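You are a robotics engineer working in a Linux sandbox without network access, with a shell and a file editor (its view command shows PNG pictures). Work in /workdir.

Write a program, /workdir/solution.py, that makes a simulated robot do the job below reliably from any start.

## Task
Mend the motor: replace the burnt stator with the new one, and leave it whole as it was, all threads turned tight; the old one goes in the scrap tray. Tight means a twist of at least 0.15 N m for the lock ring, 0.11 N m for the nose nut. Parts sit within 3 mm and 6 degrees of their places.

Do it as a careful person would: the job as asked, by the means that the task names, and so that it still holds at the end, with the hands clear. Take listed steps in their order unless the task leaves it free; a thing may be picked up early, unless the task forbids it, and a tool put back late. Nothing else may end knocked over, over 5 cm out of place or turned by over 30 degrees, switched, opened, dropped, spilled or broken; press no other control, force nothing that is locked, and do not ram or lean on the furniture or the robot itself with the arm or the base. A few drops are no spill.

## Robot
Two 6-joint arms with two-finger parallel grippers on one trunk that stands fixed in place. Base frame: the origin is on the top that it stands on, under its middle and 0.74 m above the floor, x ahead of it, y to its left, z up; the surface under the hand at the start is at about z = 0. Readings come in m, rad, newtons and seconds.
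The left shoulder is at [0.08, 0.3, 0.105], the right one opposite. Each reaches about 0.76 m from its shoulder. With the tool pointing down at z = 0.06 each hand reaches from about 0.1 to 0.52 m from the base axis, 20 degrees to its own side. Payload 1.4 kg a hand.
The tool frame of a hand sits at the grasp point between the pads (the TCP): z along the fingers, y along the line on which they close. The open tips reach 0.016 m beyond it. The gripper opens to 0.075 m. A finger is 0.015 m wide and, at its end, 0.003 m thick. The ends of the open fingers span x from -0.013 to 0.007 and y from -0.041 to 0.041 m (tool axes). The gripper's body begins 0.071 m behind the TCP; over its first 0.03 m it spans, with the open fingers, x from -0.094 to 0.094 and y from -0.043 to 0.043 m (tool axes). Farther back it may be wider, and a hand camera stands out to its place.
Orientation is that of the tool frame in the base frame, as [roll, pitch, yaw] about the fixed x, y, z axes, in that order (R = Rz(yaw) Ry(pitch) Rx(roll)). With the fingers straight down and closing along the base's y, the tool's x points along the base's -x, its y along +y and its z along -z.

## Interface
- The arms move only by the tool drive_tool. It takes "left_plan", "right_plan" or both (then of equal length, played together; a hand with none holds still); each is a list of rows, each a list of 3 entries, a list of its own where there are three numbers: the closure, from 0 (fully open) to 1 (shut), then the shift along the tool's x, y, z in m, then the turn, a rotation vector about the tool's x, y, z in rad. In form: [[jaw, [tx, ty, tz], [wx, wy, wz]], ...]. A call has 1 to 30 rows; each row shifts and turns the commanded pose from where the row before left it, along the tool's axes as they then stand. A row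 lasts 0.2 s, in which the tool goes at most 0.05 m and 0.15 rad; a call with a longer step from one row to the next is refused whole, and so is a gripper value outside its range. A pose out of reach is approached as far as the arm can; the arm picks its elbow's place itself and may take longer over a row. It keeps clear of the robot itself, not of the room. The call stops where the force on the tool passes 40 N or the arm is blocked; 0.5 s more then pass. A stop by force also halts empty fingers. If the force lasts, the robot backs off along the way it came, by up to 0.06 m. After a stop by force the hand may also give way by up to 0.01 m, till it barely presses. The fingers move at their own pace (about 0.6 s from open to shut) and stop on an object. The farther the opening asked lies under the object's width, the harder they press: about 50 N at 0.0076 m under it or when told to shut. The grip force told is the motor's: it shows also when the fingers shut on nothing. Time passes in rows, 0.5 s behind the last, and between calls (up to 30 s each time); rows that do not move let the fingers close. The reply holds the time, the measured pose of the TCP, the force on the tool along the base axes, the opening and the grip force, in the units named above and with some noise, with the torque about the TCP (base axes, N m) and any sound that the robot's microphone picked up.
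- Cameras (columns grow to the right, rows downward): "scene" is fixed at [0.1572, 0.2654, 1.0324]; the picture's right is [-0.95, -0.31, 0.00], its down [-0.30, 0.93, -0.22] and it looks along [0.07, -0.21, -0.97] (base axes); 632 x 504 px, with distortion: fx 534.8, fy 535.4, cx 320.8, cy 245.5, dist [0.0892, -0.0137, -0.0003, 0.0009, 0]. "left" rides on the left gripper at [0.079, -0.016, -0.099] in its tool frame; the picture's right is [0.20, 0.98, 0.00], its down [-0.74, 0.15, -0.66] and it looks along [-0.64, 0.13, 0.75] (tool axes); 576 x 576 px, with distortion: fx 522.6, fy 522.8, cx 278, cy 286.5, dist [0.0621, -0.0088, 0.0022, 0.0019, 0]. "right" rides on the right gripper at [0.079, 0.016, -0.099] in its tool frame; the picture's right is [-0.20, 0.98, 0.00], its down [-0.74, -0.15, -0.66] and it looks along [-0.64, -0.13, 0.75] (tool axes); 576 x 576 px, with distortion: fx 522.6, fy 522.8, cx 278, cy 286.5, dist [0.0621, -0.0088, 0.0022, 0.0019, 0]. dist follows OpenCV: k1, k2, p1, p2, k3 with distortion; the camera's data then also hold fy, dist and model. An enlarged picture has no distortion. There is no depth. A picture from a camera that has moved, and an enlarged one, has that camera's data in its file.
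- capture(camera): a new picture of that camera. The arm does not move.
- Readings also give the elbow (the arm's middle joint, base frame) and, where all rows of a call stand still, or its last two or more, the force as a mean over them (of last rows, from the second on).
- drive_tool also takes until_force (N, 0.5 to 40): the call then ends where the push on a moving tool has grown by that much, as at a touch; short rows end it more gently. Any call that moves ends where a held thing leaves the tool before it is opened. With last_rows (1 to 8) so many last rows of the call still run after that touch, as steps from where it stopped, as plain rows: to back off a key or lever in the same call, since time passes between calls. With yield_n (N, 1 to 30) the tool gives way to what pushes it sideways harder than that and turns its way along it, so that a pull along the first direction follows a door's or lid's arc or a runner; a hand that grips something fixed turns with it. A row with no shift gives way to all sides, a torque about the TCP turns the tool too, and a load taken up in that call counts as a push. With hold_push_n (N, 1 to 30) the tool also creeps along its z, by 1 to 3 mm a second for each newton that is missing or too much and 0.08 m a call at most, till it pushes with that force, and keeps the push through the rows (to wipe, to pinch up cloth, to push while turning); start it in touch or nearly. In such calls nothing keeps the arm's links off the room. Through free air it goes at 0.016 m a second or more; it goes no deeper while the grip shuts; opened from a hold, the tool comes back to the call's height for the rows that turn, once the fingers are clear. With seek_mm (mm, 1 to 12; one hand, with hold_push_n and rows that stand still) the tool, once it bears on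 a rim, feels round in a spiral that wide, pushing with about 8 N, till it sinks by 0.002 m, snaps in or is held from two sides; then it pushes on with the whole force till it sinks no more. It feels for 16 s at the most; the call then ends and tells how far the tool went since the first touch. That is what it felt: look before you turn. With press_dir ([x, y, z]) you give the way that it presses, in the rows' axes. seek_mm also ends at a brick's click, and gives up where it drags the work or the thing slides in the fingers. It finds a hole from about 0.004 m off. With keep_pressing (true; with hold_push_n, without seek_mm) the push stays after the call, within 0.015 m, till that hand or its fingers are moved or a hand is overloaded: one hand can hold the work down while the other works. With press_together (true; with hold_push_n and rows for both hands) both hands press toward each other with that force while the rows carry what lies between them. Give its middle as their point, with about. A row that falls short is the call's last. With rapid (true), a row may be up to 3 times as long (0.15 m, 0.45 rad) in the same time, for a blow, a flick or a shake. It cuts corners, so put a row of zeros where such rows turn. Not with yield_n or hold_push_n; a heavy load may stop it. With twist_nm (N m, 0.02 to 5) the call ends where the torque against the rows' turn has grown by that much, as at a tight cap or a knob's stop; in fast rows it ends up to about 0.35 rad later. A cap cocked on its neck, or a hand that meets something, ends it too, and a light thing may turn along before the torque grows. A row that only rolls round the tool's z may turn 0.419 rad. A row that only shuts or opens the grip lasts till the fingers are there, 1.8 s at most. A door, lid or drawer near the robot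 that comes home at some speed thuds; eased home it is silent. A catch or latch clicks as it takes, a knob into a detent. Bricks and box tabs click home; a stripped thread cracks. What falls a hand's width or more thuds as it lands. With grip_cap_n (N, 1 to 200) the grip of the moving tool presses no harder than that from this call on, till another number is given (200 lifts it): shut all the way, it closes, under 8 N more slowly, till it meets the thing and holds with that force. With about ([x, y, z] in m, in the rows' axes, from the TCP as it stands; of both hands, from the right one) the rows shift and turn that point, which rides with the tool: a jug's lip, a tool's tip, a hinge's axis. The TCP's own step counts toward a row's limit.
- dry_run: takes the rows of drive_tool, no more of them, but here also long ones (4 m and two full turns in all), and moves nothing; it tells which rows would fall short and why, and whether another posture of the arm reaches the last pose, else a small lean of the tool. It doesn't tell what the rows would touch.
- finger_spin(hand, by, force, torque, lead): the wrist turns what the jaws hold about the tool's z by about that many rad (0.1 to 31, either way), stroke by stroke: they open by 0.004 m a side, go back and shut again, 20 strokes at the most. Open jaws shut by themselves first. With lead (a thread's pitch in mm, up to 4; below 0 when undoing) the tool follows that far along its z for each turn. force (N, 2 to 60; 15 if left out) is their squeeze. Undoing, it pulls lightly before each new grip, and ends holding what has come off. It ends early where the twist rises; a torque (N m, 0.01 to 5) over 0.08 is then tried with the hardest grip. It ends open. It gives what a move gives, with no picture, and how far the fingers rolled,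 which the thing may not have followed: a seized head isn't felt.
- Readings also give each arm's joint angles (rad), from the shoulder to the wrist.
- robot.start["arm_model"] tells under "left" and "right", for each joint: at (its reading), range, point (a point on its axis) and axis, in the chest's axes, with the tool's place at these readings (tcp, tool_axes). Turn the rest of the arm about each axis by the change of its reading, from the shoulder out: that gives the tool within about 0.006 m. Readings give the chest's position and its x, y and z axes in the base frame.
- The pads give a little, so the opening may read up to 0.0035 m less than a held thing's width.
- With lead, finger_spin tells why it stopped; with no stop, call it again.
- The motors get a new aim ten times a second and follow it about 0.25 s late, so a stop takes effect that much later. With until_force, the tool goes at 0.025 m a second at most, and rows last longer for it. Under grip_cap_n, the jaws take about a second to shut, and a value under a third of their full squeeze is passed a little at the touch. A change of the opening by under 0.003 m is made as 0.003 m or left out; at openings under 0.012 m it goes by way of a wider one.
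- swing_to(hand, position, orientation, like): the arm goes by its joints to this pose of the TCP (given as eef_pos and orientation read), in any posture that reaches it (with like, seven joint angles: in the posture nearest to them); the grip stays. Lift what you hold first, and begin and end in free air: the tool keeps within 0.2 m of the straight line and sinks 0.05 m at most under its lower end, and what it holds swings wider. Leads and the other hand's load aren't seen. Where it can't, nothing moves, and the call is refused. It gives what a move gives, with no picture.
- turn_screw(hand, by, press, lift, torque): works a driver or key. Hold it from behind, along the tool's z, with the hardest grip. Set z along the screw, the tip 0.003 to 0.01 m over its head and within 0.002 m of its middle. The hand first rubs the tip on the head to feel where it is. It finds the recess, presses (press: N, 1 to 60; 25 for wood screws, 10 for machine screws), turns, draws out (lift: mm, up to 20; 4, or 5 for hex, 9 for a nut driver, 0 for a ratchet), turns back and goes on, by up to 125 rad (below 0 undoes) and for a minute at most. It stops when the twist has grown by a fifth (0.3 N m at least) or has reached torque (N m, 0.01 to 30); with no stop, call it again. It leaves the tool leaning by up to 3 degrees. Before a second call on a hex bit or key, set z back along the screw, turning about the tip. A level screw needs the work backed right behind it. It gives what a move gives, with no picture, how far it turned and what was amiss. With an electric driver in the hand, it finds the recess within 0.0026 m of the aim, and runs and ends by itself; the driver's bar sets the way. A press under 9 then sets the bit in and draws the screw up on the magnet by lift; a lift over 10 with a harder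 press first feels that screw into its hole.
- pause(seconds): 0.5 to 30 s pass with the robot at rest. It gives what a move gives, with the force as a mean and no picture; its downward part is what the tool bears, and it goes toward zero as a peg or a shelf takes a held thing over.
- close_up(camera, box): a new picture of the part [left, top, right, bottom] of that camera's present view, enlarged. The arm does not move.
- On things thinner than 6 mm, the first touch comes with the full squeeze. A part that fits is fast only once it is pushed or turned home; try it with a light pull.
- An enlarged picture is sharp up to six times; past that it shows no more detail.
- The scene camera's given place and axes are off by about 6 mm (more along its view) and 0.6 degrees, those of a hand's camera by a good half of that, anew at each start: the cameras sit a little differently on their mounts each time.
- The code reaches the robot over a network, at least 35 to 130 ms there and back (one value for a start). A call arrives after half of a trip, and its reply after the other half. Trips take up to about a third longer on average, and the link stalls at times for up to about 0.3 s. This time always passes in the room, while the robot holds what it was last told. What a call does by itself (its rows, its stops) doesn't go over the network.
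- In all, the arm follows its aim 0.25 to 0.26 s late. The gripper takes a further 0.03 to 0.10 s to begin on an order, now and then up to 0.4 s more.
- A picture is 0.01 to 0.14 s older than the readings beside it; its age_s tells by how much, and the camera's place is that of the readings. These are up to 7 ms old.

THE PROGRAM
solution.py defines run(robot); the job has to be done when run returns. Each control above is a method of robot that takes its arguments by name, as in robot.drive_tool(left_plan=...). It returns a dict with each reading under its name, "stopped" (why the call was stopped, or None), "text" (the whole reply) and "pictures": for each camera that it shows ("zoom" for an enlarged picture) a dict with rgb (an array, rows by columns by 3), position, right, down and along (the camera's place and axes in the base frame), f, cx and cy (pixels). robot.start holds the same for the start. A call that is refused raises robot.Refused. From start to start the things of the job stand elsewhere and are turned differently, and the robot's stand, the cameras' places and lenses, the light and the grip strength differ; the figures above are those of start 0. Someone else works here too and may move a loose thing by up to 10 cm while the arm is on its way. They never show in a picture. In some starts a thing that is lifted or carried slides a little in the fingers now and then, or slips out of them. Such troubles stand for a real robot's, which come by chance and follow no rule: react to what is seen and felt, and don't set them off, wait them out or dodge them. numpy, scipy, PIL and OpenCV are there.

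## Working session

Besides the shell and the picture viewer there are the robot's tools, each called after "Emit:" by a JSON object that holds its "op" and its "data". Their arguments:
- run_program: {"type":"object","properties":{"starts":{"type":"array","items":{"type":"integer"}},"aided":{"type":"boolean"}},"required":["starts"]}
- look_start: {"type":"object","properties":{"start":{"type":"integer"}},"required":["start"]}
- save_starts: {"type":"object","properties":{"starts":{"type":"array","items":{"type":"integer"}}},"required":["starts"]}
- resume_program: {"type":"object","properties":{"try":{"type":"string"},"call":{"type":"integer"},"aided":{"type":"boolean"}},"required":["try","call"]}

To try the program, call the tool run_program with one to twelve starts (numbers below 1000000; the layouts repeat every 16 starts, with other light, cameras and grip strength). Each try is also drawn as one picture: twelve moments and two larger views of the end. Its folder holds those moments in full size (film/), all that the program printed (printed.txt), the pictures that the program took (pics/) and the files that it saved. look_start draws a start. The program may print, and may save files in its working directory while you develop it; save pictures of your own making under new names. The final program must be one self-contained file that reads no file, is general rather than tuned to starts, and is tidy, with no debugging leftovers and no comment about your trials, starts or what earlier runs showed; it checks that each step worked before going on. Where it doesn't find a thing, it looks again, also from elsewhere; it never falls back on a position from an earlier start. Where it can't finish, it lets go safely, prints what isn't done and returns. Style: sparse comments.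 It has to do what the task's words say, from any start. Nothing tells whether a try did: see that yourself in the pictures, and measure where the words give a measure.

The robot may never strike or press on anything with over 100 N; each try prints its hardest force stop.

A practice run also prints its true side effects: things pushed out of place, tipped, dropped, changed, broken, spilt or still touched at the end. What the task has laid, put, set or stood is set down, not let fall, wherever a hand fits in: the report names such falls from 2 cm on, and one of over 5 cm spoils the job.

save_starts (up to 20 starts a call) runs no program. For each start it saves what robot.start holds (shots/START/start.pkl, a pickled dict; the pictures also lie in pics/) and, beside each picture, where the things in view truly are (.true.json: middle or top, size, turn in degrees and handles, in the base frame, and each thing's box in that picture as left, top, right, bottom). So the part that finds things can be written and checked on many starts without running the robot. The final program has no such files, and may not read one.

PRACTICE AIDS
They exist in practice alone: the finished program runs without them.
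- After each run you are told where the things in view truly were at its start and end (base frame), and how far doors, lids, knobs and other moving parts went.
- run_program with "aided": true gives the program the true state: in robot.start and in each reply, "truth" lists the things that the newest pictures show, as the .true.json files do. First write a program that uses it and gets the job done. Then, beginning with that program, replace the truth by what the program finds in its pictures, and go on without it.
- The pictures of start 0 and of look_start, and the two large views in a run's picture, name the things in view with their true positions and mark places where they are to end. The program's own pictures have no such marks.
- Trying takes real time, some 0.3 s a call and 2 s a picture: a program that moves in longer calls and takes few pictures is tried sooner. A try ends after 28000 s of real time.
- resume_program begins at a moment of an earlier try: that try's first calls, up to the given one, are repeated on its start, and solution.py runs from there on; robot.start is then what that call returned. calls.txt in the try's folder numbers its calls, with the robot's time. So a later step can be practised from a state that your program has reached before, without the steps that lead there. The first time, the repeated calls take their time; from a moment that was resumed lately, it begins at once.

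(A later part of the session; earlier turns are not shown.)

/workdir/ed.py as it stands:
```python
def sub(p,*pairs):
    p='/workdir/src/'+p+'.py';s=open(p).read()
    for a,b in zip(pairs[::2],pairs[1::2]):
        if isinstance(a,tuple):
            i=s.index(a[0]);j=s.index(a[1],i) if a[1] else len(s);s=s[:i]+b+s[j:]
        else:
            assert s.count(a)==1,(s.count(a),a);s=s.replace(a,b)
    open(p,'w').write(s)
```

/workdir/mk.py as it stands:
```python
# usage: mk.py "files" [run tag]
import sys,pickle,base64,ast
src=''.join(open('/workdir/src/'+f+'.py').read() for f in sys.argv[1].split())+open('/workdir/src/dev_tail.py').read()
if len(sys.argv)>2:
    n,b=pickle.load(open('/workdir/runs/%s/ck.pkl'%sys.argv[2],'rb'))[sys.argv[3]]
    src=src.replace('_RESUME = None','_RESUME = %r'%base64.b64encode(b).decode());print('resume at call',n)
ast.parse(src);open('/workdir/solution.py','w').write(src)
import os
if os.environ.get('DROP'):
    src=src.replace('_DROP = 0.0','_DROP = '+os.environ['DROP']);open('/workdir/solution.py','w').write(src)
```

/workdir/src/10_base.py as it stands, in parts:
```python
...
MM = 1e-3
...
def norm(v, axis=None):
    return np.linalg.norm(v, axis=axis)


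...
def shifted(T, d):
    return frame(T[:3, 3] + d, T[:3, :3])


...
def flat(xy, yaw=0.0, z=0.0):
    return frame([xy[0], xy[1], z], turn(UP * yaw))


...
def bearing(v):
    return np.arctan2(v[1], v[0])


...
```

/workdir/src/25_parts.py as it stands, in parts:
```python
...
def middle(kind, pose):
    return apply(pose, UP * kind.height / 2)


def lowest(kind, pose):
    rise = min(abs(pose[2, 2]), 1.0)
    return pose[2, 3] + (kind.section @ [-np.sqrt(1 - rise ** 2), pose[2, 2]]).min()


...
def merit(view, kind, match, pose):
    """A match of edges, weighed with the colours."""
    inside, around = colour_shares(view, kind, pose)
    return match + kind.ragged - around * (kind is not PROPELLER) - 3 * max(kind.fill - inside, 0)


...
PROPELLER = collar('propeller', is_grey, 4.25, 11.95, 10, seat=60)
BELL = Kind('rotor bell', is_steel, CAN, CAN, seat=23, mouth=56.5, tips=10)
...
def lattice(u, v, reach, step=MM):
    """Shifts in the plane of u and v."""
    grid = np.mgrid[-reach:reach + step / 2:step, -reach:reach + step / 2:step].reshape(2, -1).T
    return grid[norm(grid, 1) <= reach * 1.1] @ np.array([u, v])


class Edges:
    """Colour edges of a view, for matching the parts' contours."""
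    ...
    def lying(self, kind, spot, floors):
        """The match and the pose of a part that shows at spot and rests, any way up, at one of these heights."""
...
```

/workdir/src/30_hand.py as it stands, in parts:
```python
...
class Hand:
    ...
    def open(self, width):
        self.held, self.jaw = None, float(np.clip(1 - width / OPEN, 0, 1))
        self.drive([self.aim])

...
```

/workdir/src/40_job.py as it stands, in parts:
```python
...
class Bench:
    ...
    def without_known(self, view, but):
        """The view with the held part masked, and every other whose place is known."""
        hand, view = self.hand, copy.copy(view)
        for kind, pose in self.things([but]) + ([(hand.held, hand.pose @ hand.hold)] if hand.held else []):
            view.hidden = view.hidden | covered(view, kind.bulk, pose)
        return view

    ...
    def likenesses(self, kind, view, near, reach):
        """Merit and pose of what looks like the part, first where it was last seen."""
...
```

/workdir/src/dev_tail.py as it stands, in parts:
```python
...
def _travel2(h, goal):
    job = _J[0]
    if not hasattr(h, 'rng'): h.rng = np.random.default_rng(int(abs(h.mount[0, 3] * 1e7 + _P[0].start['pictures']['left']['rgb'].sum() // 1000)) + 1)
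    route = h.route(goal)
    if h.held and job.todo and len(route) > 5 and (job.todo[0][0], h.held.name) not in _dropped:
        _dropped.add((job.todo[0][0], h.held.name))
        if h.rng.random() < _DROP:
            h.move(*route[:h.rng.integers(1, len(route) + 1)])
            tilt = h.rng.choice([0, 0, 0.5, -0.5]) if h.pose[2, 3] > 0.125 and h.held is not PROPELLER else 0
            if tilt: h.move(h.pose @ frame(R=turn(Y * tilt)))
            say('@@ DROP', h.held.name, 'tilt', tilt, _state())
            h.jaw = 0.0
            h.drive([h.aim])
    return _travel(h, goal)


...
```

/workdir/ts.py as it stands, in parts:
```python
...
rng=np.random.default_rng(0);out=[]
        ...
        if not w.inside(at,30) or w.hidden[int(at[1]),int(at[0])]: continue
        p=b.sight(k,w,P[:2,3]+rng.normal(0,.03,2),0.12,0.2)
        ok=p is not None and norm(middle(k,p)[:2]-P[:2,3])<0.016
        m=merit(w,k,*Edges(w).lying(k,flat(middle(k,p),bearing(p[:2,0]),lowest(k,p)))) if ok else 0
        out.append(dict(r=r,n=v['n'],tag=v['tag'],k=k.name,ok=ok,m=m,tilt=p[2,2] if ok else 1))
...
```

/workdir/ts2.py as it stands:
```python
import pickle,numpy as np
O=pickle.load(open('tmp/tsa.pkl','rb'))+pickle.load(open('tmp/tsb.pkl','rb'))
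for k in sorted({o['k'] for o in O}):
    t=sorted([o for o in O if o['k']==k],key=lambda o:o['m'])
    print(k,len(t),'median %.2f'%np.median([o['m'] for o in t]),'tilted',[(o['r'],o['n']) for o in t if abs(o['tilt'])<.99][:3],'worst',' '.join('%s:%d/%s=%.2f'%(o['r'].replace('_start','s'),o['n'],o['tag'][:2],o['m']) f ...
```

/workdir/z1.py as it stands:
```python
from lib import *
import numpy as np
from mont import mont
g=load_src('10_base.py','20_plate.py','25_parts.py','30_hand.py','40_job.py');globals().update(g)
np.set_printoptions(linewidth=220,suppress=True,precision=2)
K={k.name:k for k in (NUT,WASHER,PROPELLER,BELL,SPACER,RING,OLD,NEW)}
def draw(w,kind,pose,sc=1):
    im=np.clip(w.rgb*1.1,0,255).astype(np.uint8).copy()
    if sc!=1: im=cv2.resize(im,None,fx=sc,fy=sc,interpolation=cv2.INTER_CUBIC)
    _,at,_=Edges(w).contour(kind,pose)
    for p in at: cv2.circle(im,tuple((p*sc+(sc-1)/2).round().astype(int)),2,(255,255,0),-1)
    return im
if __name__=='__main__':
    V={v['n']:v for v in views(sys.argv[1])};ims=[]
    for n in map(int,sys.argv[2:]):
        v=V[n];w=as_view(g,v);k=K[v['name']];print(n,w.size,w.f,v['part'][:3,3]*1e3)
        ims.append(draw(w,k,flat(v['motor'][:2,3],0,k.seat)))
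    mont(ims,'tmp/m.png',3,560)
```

View /workdir/tmp/m.png

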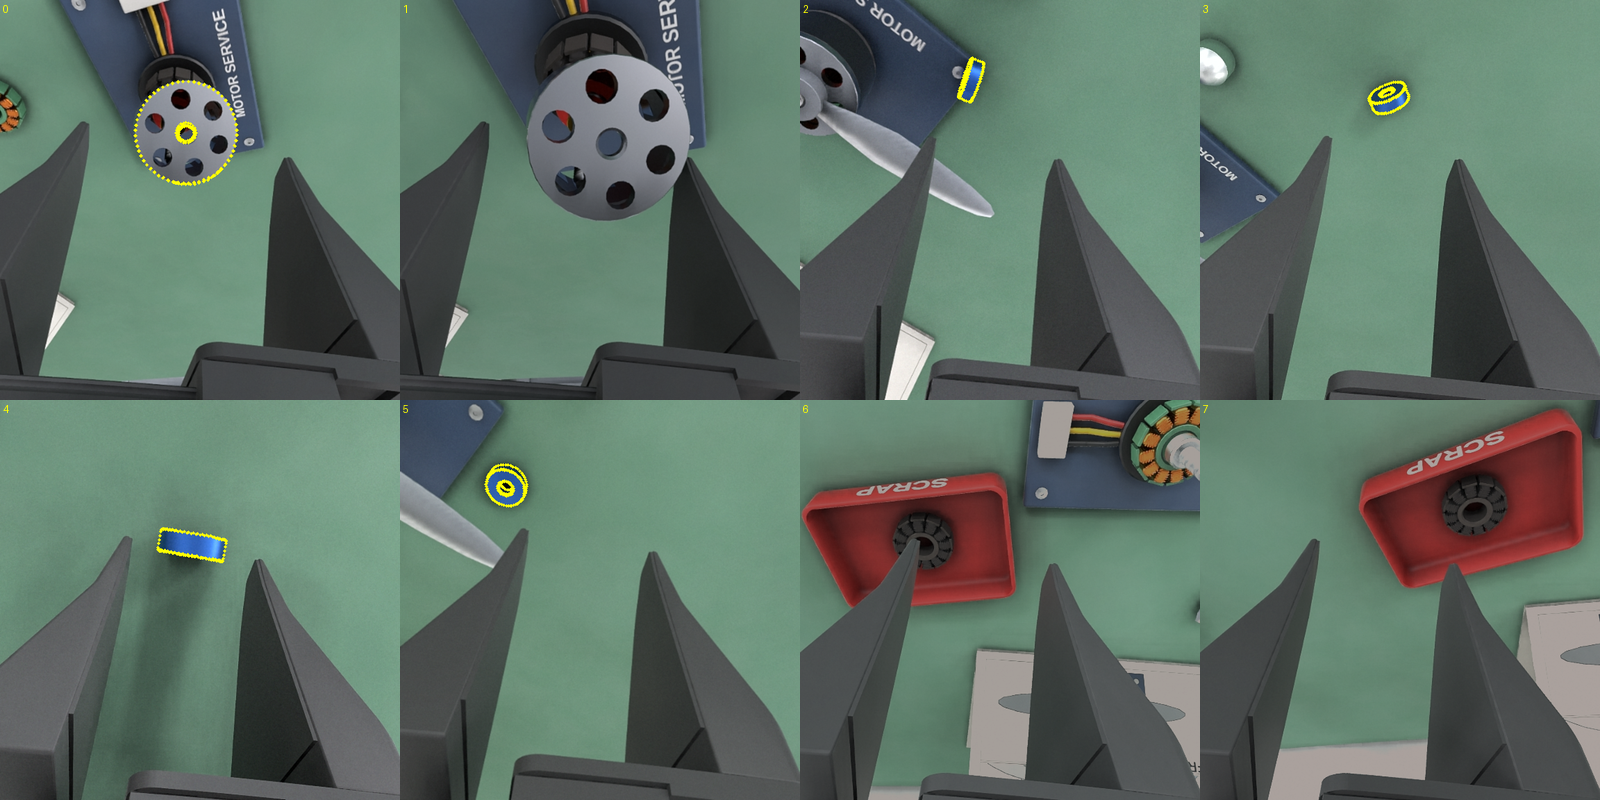

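```bash
cd /workdir && export OMP_NUM_THREADS=1; python3 td.py 025_start35:{450,459,465,468,477,504,507,510,518} | cut -c1-150
python3 - <<'E'
s=open('ts.py').read()
s=s.replace("m=merit(w,k,*Edges(w).lying(k,flat(middle(k,p),bearing(p[:2,0]),lowest(k,p)))) if ok else 0","b.places[k]=shifted(P,np.r_[rng.normal(0,.003,2),0]);m,p2=next(b.likenesses(k,b.without_known(w,k),P[:2,3],.02));m=m if ok and norm(p2[:3,3]-p[:3,3])<.004 else 0")
s=s.replace("0.12,0.2)","0.12,0.68)")
open('ts.py','w').write(s)
E
time (python3 ts.py tmp/tsa.pkl 024_start1 024_start16 024_start23 024_start32 022_start22 021_start30 & python3 ts.py tmp/tsb.pkl 024_start33 024_start34 024_start37 024_start41 022_start13 020_start19; wait); python3 ts2.py
```

```text
025_start35:450 truth [0.387, 0.275, 0.008] 169 seen ([0.387, 0.278, 0.008], 12) 1.5s [[], [0.92]]
025_start35:459 truth [0.387, 0.275, 0.008] 169 seen None 0.2s [[], []]
025_start35:465 truth [0.387, 0.275, 0.008] 169 seen None 0.2s [[], []]
025_start35:468 truth [0.387, 0.275, 0.008] 169 seen None 0.2s [[], []]
025_start35:477 truth [0.387, 0.275, 0.008] 169 seen None 0.2s [[], []]
025_start35:504 truth [0.387, 0.275, 0.008] 169 seen None 0.2s [[], []]
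025_start35:507 truth [0.387, 0.275, 0.008] 169 seen None 0.2s [[], []]
025_start35:510 truth [0.387, 0.275, 0.008] 169 seen None 0.2s [[], []]
025_start35:518 truth [0.387, 0.275, 0.008] 169 seen ([0.387, 0.278, 0.007], 11) 1.5s [[], [0.93]]
brass spacer 36 median 0.87 tilted [] worst 024s1:423/pi=0.78 024s1:212/se=0.78 020s19:202/se=0.80 020s19:389/pi=0.81 024s1:421/pi=0.83 024s32:418/pi=0.84
burnt stator 12 median 0.90 tilted [] worst 022s13:268/se=0.85 020s19:282/se=0.86 022s22:317/se=0.86 024s1:288/se=0.86 024s34:292/se=0.88 024s41:288/se=0.89
lock ring 36 median 0.88 tilted [] worst 024s41:335/pi=0.00 020s19:262/se=0.79 024s32:333/pi=0.83 024s41:269/se=0.83 024s1:335/pi=0.84 024s41:333/pi=0.84
new stator 35 median 0.88 tilted [] worst 024s1:292/pi=0.00 024s41:292/pi=0.00 020s19:292/pi=0.76 024s1:298/wa=0.78 024s1:302/pi=0.82 024s1:304/pi=0.83
nose nut 30 median 0.90 tilted [] worst 024s32:138/se=0.78 024s37:137/se=0.79 022s13:124/se=0.81 024s34:522/pi=0.81 024s37:525/pi=0.82 024s34:520/pi=0.82
propeller 32 median 0.80 tilted [] worst 024s41:477/pi=0.73 020s19:446/pi=0.74 024s34:472/pi=0.75 024s37:473/pi=0.76 024s1:173/se=0.77 024s32:479/pi=0.77
propeller washer 34 median 0.91 tilted [] worst 024s32:521/wa=0.78 024s1:155/se=0.84 024s37:498/pi=0.84 024s37:155/se=0.84 020s19:466/pi=0.86 024s32:502/pi=0.87
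rotor bell 39 median 0.86 tilted [] worst 024s23:472/pi=0.00 024s23:476/wa=0.00 024s23:482/pi=0.00 024s1:449/pi=0.74 024s1:193/se=0.78 020s19:422/pi=0.79
real	1m10.359s
user	2m12.874s
sys	0m5.539s
```

```bash
cd /workdir && python3 td.py 024_start41:335 024_start23:{472,476,482} | cut -c1-170
```

```text
024_start41:335 truth [0.383, 0.456, 0.005] 0 seen ([0.39, 0.449, 0.002], 0) 0.2s [[0.87], [0.87]]
024_start23:472 truth [0.289, 0.113, 0.018] 0 seen ([0.289, 0.109, 0.018], 0) 0.2s [[0.92], [0.92, -0.85]]
024_start23:476 truth [0.289, 0.113, 0.018] 0 seen ([0.287, 0.11, 0.018], 0) 0.2s [[0.88, -1.16], [0.88, -0.93, -0.38]]
024_start23:482 truth [0.289, 0.113, 0.018] 0 seen None 3.2s [[0.17], [0.17, -0.83]]
```

View /workdir/tmp/m.png

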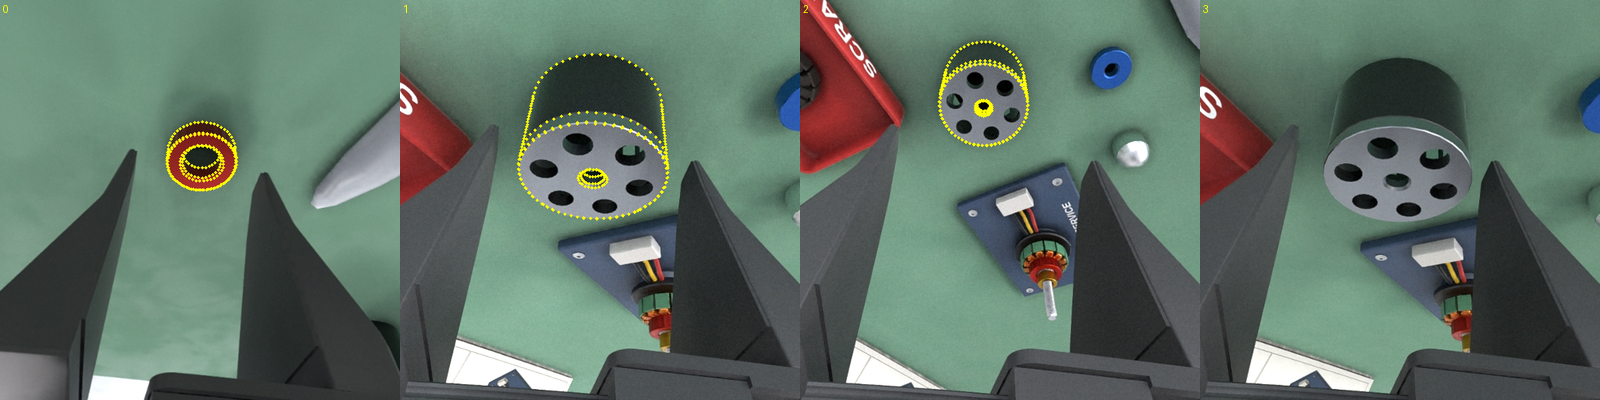

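```bash
cd /workdir && export OMP_NUM_THREADS=1; python3 - <<'E'
from ed import sub
sub('25_parts',"shifts = lattice(X, Y, 25 * MM if kind is PROPELLER else 10 * MM)","shifts = lattice(X, Y, 25 * MM if kind in (PROPELLER, BELL) else 10 * MM)",
"lattice(X, Y, 7 * MM) + ray","lattice(X, Y, 6 * MM + kind.height / 7) + ray")
E
(python3 ts.py tmp/tsa.pkl 024_start23 & python3 ts.py tmp/tsb.pkl 024_start1; wait); python3 ts2.py | grep bell;  python3 td.py 025_start39:250
```

```text
rotor bell 10 median 0.88 tilted [] worst 024s1:449/pi=0.74 024s1:193/se=0.78 024s1:453/wa=0.79 024s1:457/wa=0.82 024s23:480/pi=0.87 024s23:470/pi=0.89
025_start39:250 truth [0.446, 0.097, 0.067] 36 seen ([0.452, 0.095, 0.067], 48) 18.9s [[0.92], [0.34, -0.32]]
```

```bash
cd /workdir && sed -i 's/h.rng.choice(\[0, 0, 0.5, -0.5\])/h.rng.choice([0, 0, 0, 0, 0, 0, 0.25, -0.25])/; s/ \/\/ 1000)) + 1)/ \/\/ 1000)) + 2)/' src/dev_tail.py && DROP=0.6 python3 mk.py "10_base 20_plate 25_parts 30_hand 40_job"
```

```text
(no output)
```

Emit:
{"op": "run_program", "data": {"starts": [32,45,46,47,48,51,55,57], "aided": true}}

```text
start 32: the program ran to its end; ended at 1038 s after 774 calls; force stops 0; side effects: none; picture: runs/028_start32/film.png
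truly, at the start (base frame, m): new stator middle [0.19, 0.178, 0.007], turned 155.0 degrees; rotor bell middle [0.325, 0.099, 0.041], turned -135.0 degrees; long propeller middle [0.325, 0.099, 0.065], turned -135.0 degrees; propeller washer middle [0.325, 0.099, 0.074], turned -135.0 degrees; lock ring middle [0.325, 0.099, 0.04], turned -135.0 degrees; nose nut middle [0.325, 0.099, 0.091], turned -135.0 degrees; scrap tray top [0.168, -0.098, 0.004], turned -47.0 degrees; scrap tray middle [0.168, -0.098, 0.013], turned -47.0 degrees; leaflet middle [0.558, -0.138, 0.133], turned -121.0 degrees
truly, at the end (base frame, m): new stator middle [0.325, 0.099, 0.029], turned 161.0 degrees; rotor bell middle [0.325, 0.099, 0.041], turned -114.0 degrees; long propeller middle [0.325, 0.099, 0.065], turned 48.0 degrees; propeller washer middle [0.325, 0.099, 0.074], turned -136.0 degrees; lock ring middle [0.325, 0.099, 0.04], turned -124.0 degrees; nose nut middle [0.325, 0.099, 0.091], turned 97.0 degrees; burnt stator middle [0.17, -0.101, 0.011], turned 143.0 degrees; scrap tray top [0.168, -0.098, 0.004], turned -47.0 degrees; scrap tray middle [0.168, -0.098, 0.013], turned -47.0 degrees; leaflet middle [0.558, -0.138, 0.133], turned -121.0 degrees

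start 45: the program ran to its end; ended at 1923 s after 1112 calls; force stops 0; side effects: none; picture: runs/028_start45/film.png
truly, at the start (base frame, m): new stator middle [0.182, 0.245, 0.007], turned 115.0 degrees; rotor bell middle [0.29, 0.205, 0.041], turned -135.0 degrees; long propeller middle [0.29, 0.205, 0.065], turned -135.0 degrees; propeller washer middle [0.29, 0.205, 0.074], turned -135.0 degrees; nose nut middle [0.29, 0.205, 0.091], turned -135.0 degrees; scrap tray top [0.184, -0.014, 0.004], turned -135.0 degrees; scrap tray middle [0.184, -0.014, 0.013], turned -135.0 degrees; leaflet middle [0.529, -0.014, 0.133], turned -126.0 degrees
truly, at the end (base frame, m): new stator middle [0.29, 0.205, 0.029], turned 95.0 degrees; brass spacer middle [0.29, 0.205, 0.05], turned -153.0 degrees; rotor bell middle [0.311, 0.438, 0.027], turned 37.0 degrees; long propeller middle [0.347, 0.396, 0.005], turned -143.0 degrees; lock ring middle [0.29, 0.205, 0.04], turned -27.0 degrees; nose nut middle [0.354, 0.157, 0.013], turned -76.0 degrees; burnt stator middle [0.184, -0.013, 0.011], turned -158.0 degrees; scrap tray top [0.184, -0.014, 0.004], turned -135.0 degrees; scrap tray middle [0.184, -0.014, 0.013], turned -135.0 degrees; leaflet middle [0.529, -0.014, 0.133], turned -126.0 degrees
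Stopped: the rotor bell cannot be found. Not done: put on the rotor bell, put on the propeller, put on the propeller washer, put on the nose nut.

start 46: the program ran to its end; ended at 3290 s after 2469 calls; force stops 0; side effects: none; picture: runs/028_start46/film.png
truly, at the start (base frame, m): new stator middle [0.071, 0.055, 0.007], turned 179.0 degrees; rotor bell middle [0.325, 0.17, 0.041], turned -135.0 degrees; long propeller middle [0.325, 0.17, 0.065], turned -135.0 degrees; propeller washer middle [0.325, 0.17, 0.074], turned -135.0 degrees; nose nut middle [0.325, 0.17, 0.091], turned -135.0 degrees; scrap tray top [0.219, -0.049, 0.004], turned -135.0 degrees; scrap tray middle [0.219, -0.049, 0.013], turned -135.0 degrees; leaflet middle [0.603, 0.03, 0.133], turned -148.0 degrees
truly, at the end (base frame, m): new stator middle [0.326, 0.169, 0.029], turned -136.0 degrees; rotor bell middle [0.325, 0.169, 0.041], turned -173.0 degrees; long propeller middle [0.326, 0.17, 0.065], turned 45.0 degrees; propeller washer middle [0.326, 0.169, 0.074], turned -163.0 degrees; lock ring middle [0.325, 0.17, 0.04], turned -16.0 degrees; nose nut middle [0.325, 0.17, 0.091], turned -79.0 degrees; burnt stator middle [0.218, -0.052, 0.011], turned -127.0 degrees; scrap tray top [0.22, -0.051, 0.004], turned -136.0 degrees; scrap tray middle [0.22, -0.051, 0.013], turned -136.0 degrees; leaflet middle [0.603, 0.03, 0.133], turned -148.0 degrees

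start 47: the program ran to its end; ended at 2655 s after 928 calls; force stops 0; side effects: svc bell on the floor; picture: runs/028_start47/film.png
truly, at the start (base frame, m): new stator middle [0.312, 0.191, 0.007], turned 166.0 degrees; rotor bell middle [0.325, 0.099, 0.041], turned -135.0 degrees; long propeller middle [0.325, 0.099, 0.065], turned -135.0 degrees; propeller washer middle [0.325, 0.099, 0.074], turned -135.0 degrees; lock ring middle [0.325, 0.099, 0.04], turned -135.0 degrees; nose nut middle [0.325, 0.099, 0.091], turned -135.0 degrees; burnt stator middle [0.325, 0.099, 0.029], turned -135.0 degrees; scrap tray top [0.243, -0.078, 0.004], turned -147.0 degrees; scrap tray middle [0.243, -0.078, 0.013], turned -147.0 degrees; leaflet middle [0.678, -0.096, 0.133], turned -130.0 degrees
truly, at the end (base frame, m): new stator middle [0.312, 0.191, 0.007], turned 166.0 degrees; brass spacer middle [0.325, 0.099, 0.05], turned -135.0 degrees; long propeller middle [0.397, 0.215, 0.008], turned -108.0 degrees; lock ring middle [0.325, 0.099, 0.04], turned -135.0 degrees; nose nut middle [0.228, 0.154, 0.013], turned -47.0 degrees; burnt stator middle [0.325, 0.099, 0.029], turned -135.0 degrees; scrap tray top [0.243, -0.078, 0.004], turned -147.0 degrees; scrap tray middle [0.243, -0.078, 0.013], turned -147.0 degrees; leaflet middle [0.678, -0.096, 0.133], turned -130.0 degrees
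Stopped: the rotor bell cannot be found. Not done: take off the rotor bell, take off the brass spacer, take off the lock ring, take off the burnt stator, put on the new stator, put on the lock ring, put on the brass spacer, put on the rotor bell, put on the propeller, put on the propeller washer, put on the nose nut.

start 48: the program ran to its end; ended at 832 s after 626 calls; force stops 0; side effects: none; picture: runs/028_start48/film.png
truly, at the start (base frame, m): new stator middle [0.19, 0.178, 0.007], turned 155.0 degrees; rotor bell middle [0.325, 0.099, 0.041], turned -135.0 degrees; long propeller middle [0.325, 0.099, 0.065], turned -135.0 degrees; propeller washer middle [0.325, 0.099, 0.074], turned -135.0 degrees; nose nut middle [0.325, 0.099, 0.091], turned -135.0 degrees; burnt stator middle [0.325, 0.099, 0.029], turned -135.0 degrees; scrap tray top [0.168, -0.098, 0.004], turned -47.0 degrees; scrap tray middle [0.168, -0.098, 0.013], turned -47.0 degrees; leaflet middle [0.558, -0.138, 0.133], turned -121.0 degrees
truly, at the end (base frame, m): new stator middle [0.325, 0.099, 0.029], turned -2.0 degrees; brass spacer middle [0.209, 0.117, 0.005], turned -142.0 degrees; rotor bell middle [0.419, 0.359, 0.018], turned -95.0 degrees; long propeller middle [0.379, 0.252, 0.005], turned -67.0 degrees; propeller washer middle [0.291, 0.24, 0.004], turned -113.0 degrees; lock ring middle [0.279, 0.409, 0.005], turned 93.0 degrees; nose nut middle [0.265, 0.18, 0.013], turned -44.0 degrees; burnt stator middle [0.171, -0.099, 0.011], turned 132.0 degrees; scrap tray top [0.168, -0.098, 0.004], turned -47.0 degrees; scrap tray middle [0.168, -0.098, 0.013], turned -47.0 degrees; leaflet middle [0.558, -0.138, 0.133], turned -121.0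 degrees
Stopped: the thread of the lock ring did not catch. Not done: put on the lock ring, put on the brass spacer, put on the rotor bell, put on the propeller, put on the propeller washer, put on the nose nut.

start 51: the program ran to its end; ended at 1014 s after 820 calls; force stops 0; side effects: none; picture: runs/028_start51/film.png
truly, at the start (base frame, m): new stator middle [0.136, 0.209, 0.007], turned -159.0 degrees; rotor bell middle [0.29, 0.134, 0.041], turned -135.0 degrees; long propeller middle [0.29, 0.134, 0.065], turned -135.0 degrees; propeller washer middle [0.29, 0.134, 0.074], turned -135.0 degrees; nose nut middle [0.29, 0.134, 0.091], turned -135.0 degrees; burnt stator middle [0.29, 0.134, 0.029], turned -135.0 degrees; scrap tray top [0.244, -0.026, 0.004], turned -126.0 degrees; scrap tray middle [0.244, -0.026, 0.013], turned -126.0 degrees; leaflet middle [0.579, -0.016, 0.133], turned -139.0 degrees
truly, at the end (base frame, m): new stator middle [0.29, 0.134, 0.029], turned -178.0 degrees; brass spacer middle [0.29, 0.135, 0.05], turned -139.0 degrees; rotor bell middle [0.316, 0.412, 0.018], turned -29.0 degrees; long propeller middle [0.417, 0.254, 0.005], turned -76.0 degrees; propeller washer middle [0.317, 0.284, 0.004], turned -82.0 degrees; lock ring middle [0.29, 0.134, 0.04], turned -36.0 degrees; nose nut middle [0.251, 0.244, 0.013], turned -26.0 degrees; burnt stator middle [0.245, -0.027, 0.011], turned 145.0 degrees; scrap tray top [0.244, -0.027, 0.004], turned -126.0 degrees; scrap tray middle [0.244, -0.027, 0.013], turned -126.0 degrees; leaflet middle [0.579, -0.016, 0.133], turned -139.0 degrees
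Stopped: the rotor bell does not go down the shaft. Not done: put on the rotor bell, put on the propeller, put on the propeller washer, put on the nose nut.

start 55: the program ran to its end; ended at 963 s after 743 calls; force stops 0; side effects: none; picture: runs/028_start55/film.png
truly, at the start (base frame, m): new stator middle [0.433, -0.046, 0.007], turned 9.0 degrees; rotor bell middle [0.45, 0.09, 0.041], turned 180.0 degrees; long propeller middle [0.45, 0.09, 0.065], turned -180.0 degrees; propeller washer middle [0.45, 0.09, 0.074], turned -180.0 degrees; lock ring middle [0.45, 0.09, 0.04], turned -180.0 degrees; nose nut middle [0.45, 0.09, 0.091], turned 180.0 degrees; burnt stator middle [0.45, 0.09, 0.029], turned -180.0 degrees; scrap tray top [0.22, 0.01, 0.004], turned -180.0 degrees; leaflet middle [0.557, -0.281, 0.133], turned -175.0 degrees; scrap tray middle [0.22, 0.01, 0.013], turned -180.0 degrees
truly, at the end (base frame, m): new stator middle [0.45, 0.09, 0.029], turned -142.0 degrees; brass spacer middle [0.323, 0.086, 0.005], turned 161.0 degrees; long propeller middle [0.363, 0.213, 0.005], turned -151.0 degrees; propeller washer middle [0.315, 0.147, 0.004], turned 149.0 degrees; lock ring middle [0.21, 0.113, 0.005], turned -55.0 degrees; nose nut middle [0.384, 0.188, 0.013], turned -52.0 degrees; burnt stator middle [0.224, 0.011, 0.011], turned 32.0 degrees; scrap tray top [0.22, 0.01, 0.004], turned -180.0 degrees; leaflet middle [0.557, -0.281, 0.133], turned -175.0 degrees; scrap tray middle [0.22, 0.01, 0.013], turned -180.0 degrees
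Stopped: the thread of the lock ring did not catch. Not done: put on the lock ring, put on the brass spacer, put on the rotor bell, put on the propeller, put on the propeller washer, put on the nose nut.

start 57: the program ran to its end; ended at 1110 s after 924 calls; force stops 0; side effects: none; picture: runs/028_start57/film.png
truly, at the start (base frame, m): new stator middle [0.399, 0.135, 0.007], turned -145.0 degrees; rotor bell middle [0.29, 0.134, 0.041], turned -135.0 degrees; long propeller middle [0.29, 0.134, 0.065], turned -135.0 degrees; propeller washer middle [0.29, 0.134, 0.074], turned -135.0 degrees; lock ring middle [0.29, 0.134, 0.04], turned -135.0 degrees; nose nut middle [0.29, 0.134, 0.091], turned -135.0 degrees; burnt stator middle [0.29, 0.134, 0.029], turned -135.0 degrees; scrap tray top [0.184, -0.085, 0.004], turned -135.0 degrees; leaflet middle [0.464, -0.159, 0.133], turned -123.0 degrees; scrap tray middle [0.184, -0.085, 0.013], turned -135.0 degrees
truly, at the end (base frame, m): new stator middle [0.29, 0.134, 0.029], turned 139.0 degrees; brass spacer middle [0.307, 0.395, 0.007], turned -167.0 degrees; rotor bell middle [0.313, 0.361, 0.018], turned -106.0 degrees; long propeller middle [0.421, 0.281, 0.005], turned -74.0 degrees; propeller washer middle [0.341, 0.286, 0.004], turned -104.0 degrees; lock ring middle [0.29, 0.134, 0.04], turned -70.0 degrees; nose nut middle [0.278, 0.262, 0.013], turned -20.0 degrees; burnt stator middle [0.186, -0.084, 0.011], turned -151.0 degrees; scrap tray top [0.184, -0.085, 0.004], turned -135.0 degrees; leaflet middle [0.464, -0.159, 0.133], turned -123.0 degrees; scrap tray middle [0.184, -0.085, 0.013], turned -135.0 degrees
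Stopped: the brass spacer is not where it was. Not done: put on the brass spacer, put on the rotor bell, put on the propeller, put on the propeller washer, put on the nose nut.
```

```bash
cd /workdir; ls; wc -l src/*; ls runs | tail -30
```

```text
b1.py
build.sh
c1.py
c2.py
c3.py
c4.py
c5.py
c6.py
c7.py
dl.sh
e1.py
e2.py
e3.py
ed.py
f1.py
f2.py
f3.py
f4.py
geo.py
kin0.py
lg.py
lib.py
ls1.py
ls2.py
m1.py
mk.py
mont.py
n1.py
n2.py
os1.py
os2.py
p1.py
p2.py
p3.py
pics
rp.py
runs
s1.py
s2.py
s3.py
s4.py
s5.py
s6.py
shots
sl.py
solution.py
src
src_v1
src_v2
src_v3
start0
sy.sh
t1.py
td.py
tmp
ts.py
ts2.py
v1.py
vm.py
vw.py
w1.py
wb.py
wb2.py
z1.py
z2.py
z3.py
z4.py
z5.py
z6.py
z7.py
z8.py
   323 src/10_base.py
   148 src/20_plate.py
   246 src/25_parts.py
   300 src/30_hand.py
   751 src/40_job.py
   183 src/dev_tail.py
    57 src/exp1.py
    29 src/exp2.py
    28 src/exp3.py
    52 src/exp4.py
    36 src/exp5.py
    24 src/exp6.py
    64 src/exp7.py
     7 src/exp8.py
    19 src/exp9.py
    89 src/expb.py
  2356 total
023_start23
023_start32
023_start33
023_start34
023_start37
023_start41
024_start1
024_start16
024_start23
024_start32
024_start33
024_start34
024_start37
024_start41
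025_start32
025_start35
025_start36
025_start38
025_start39
025_start42
025_start44
025_start45
028_start32
028_start45
028_start46
028_start47
028_start48
028_start51
028_start55
028_start57
```

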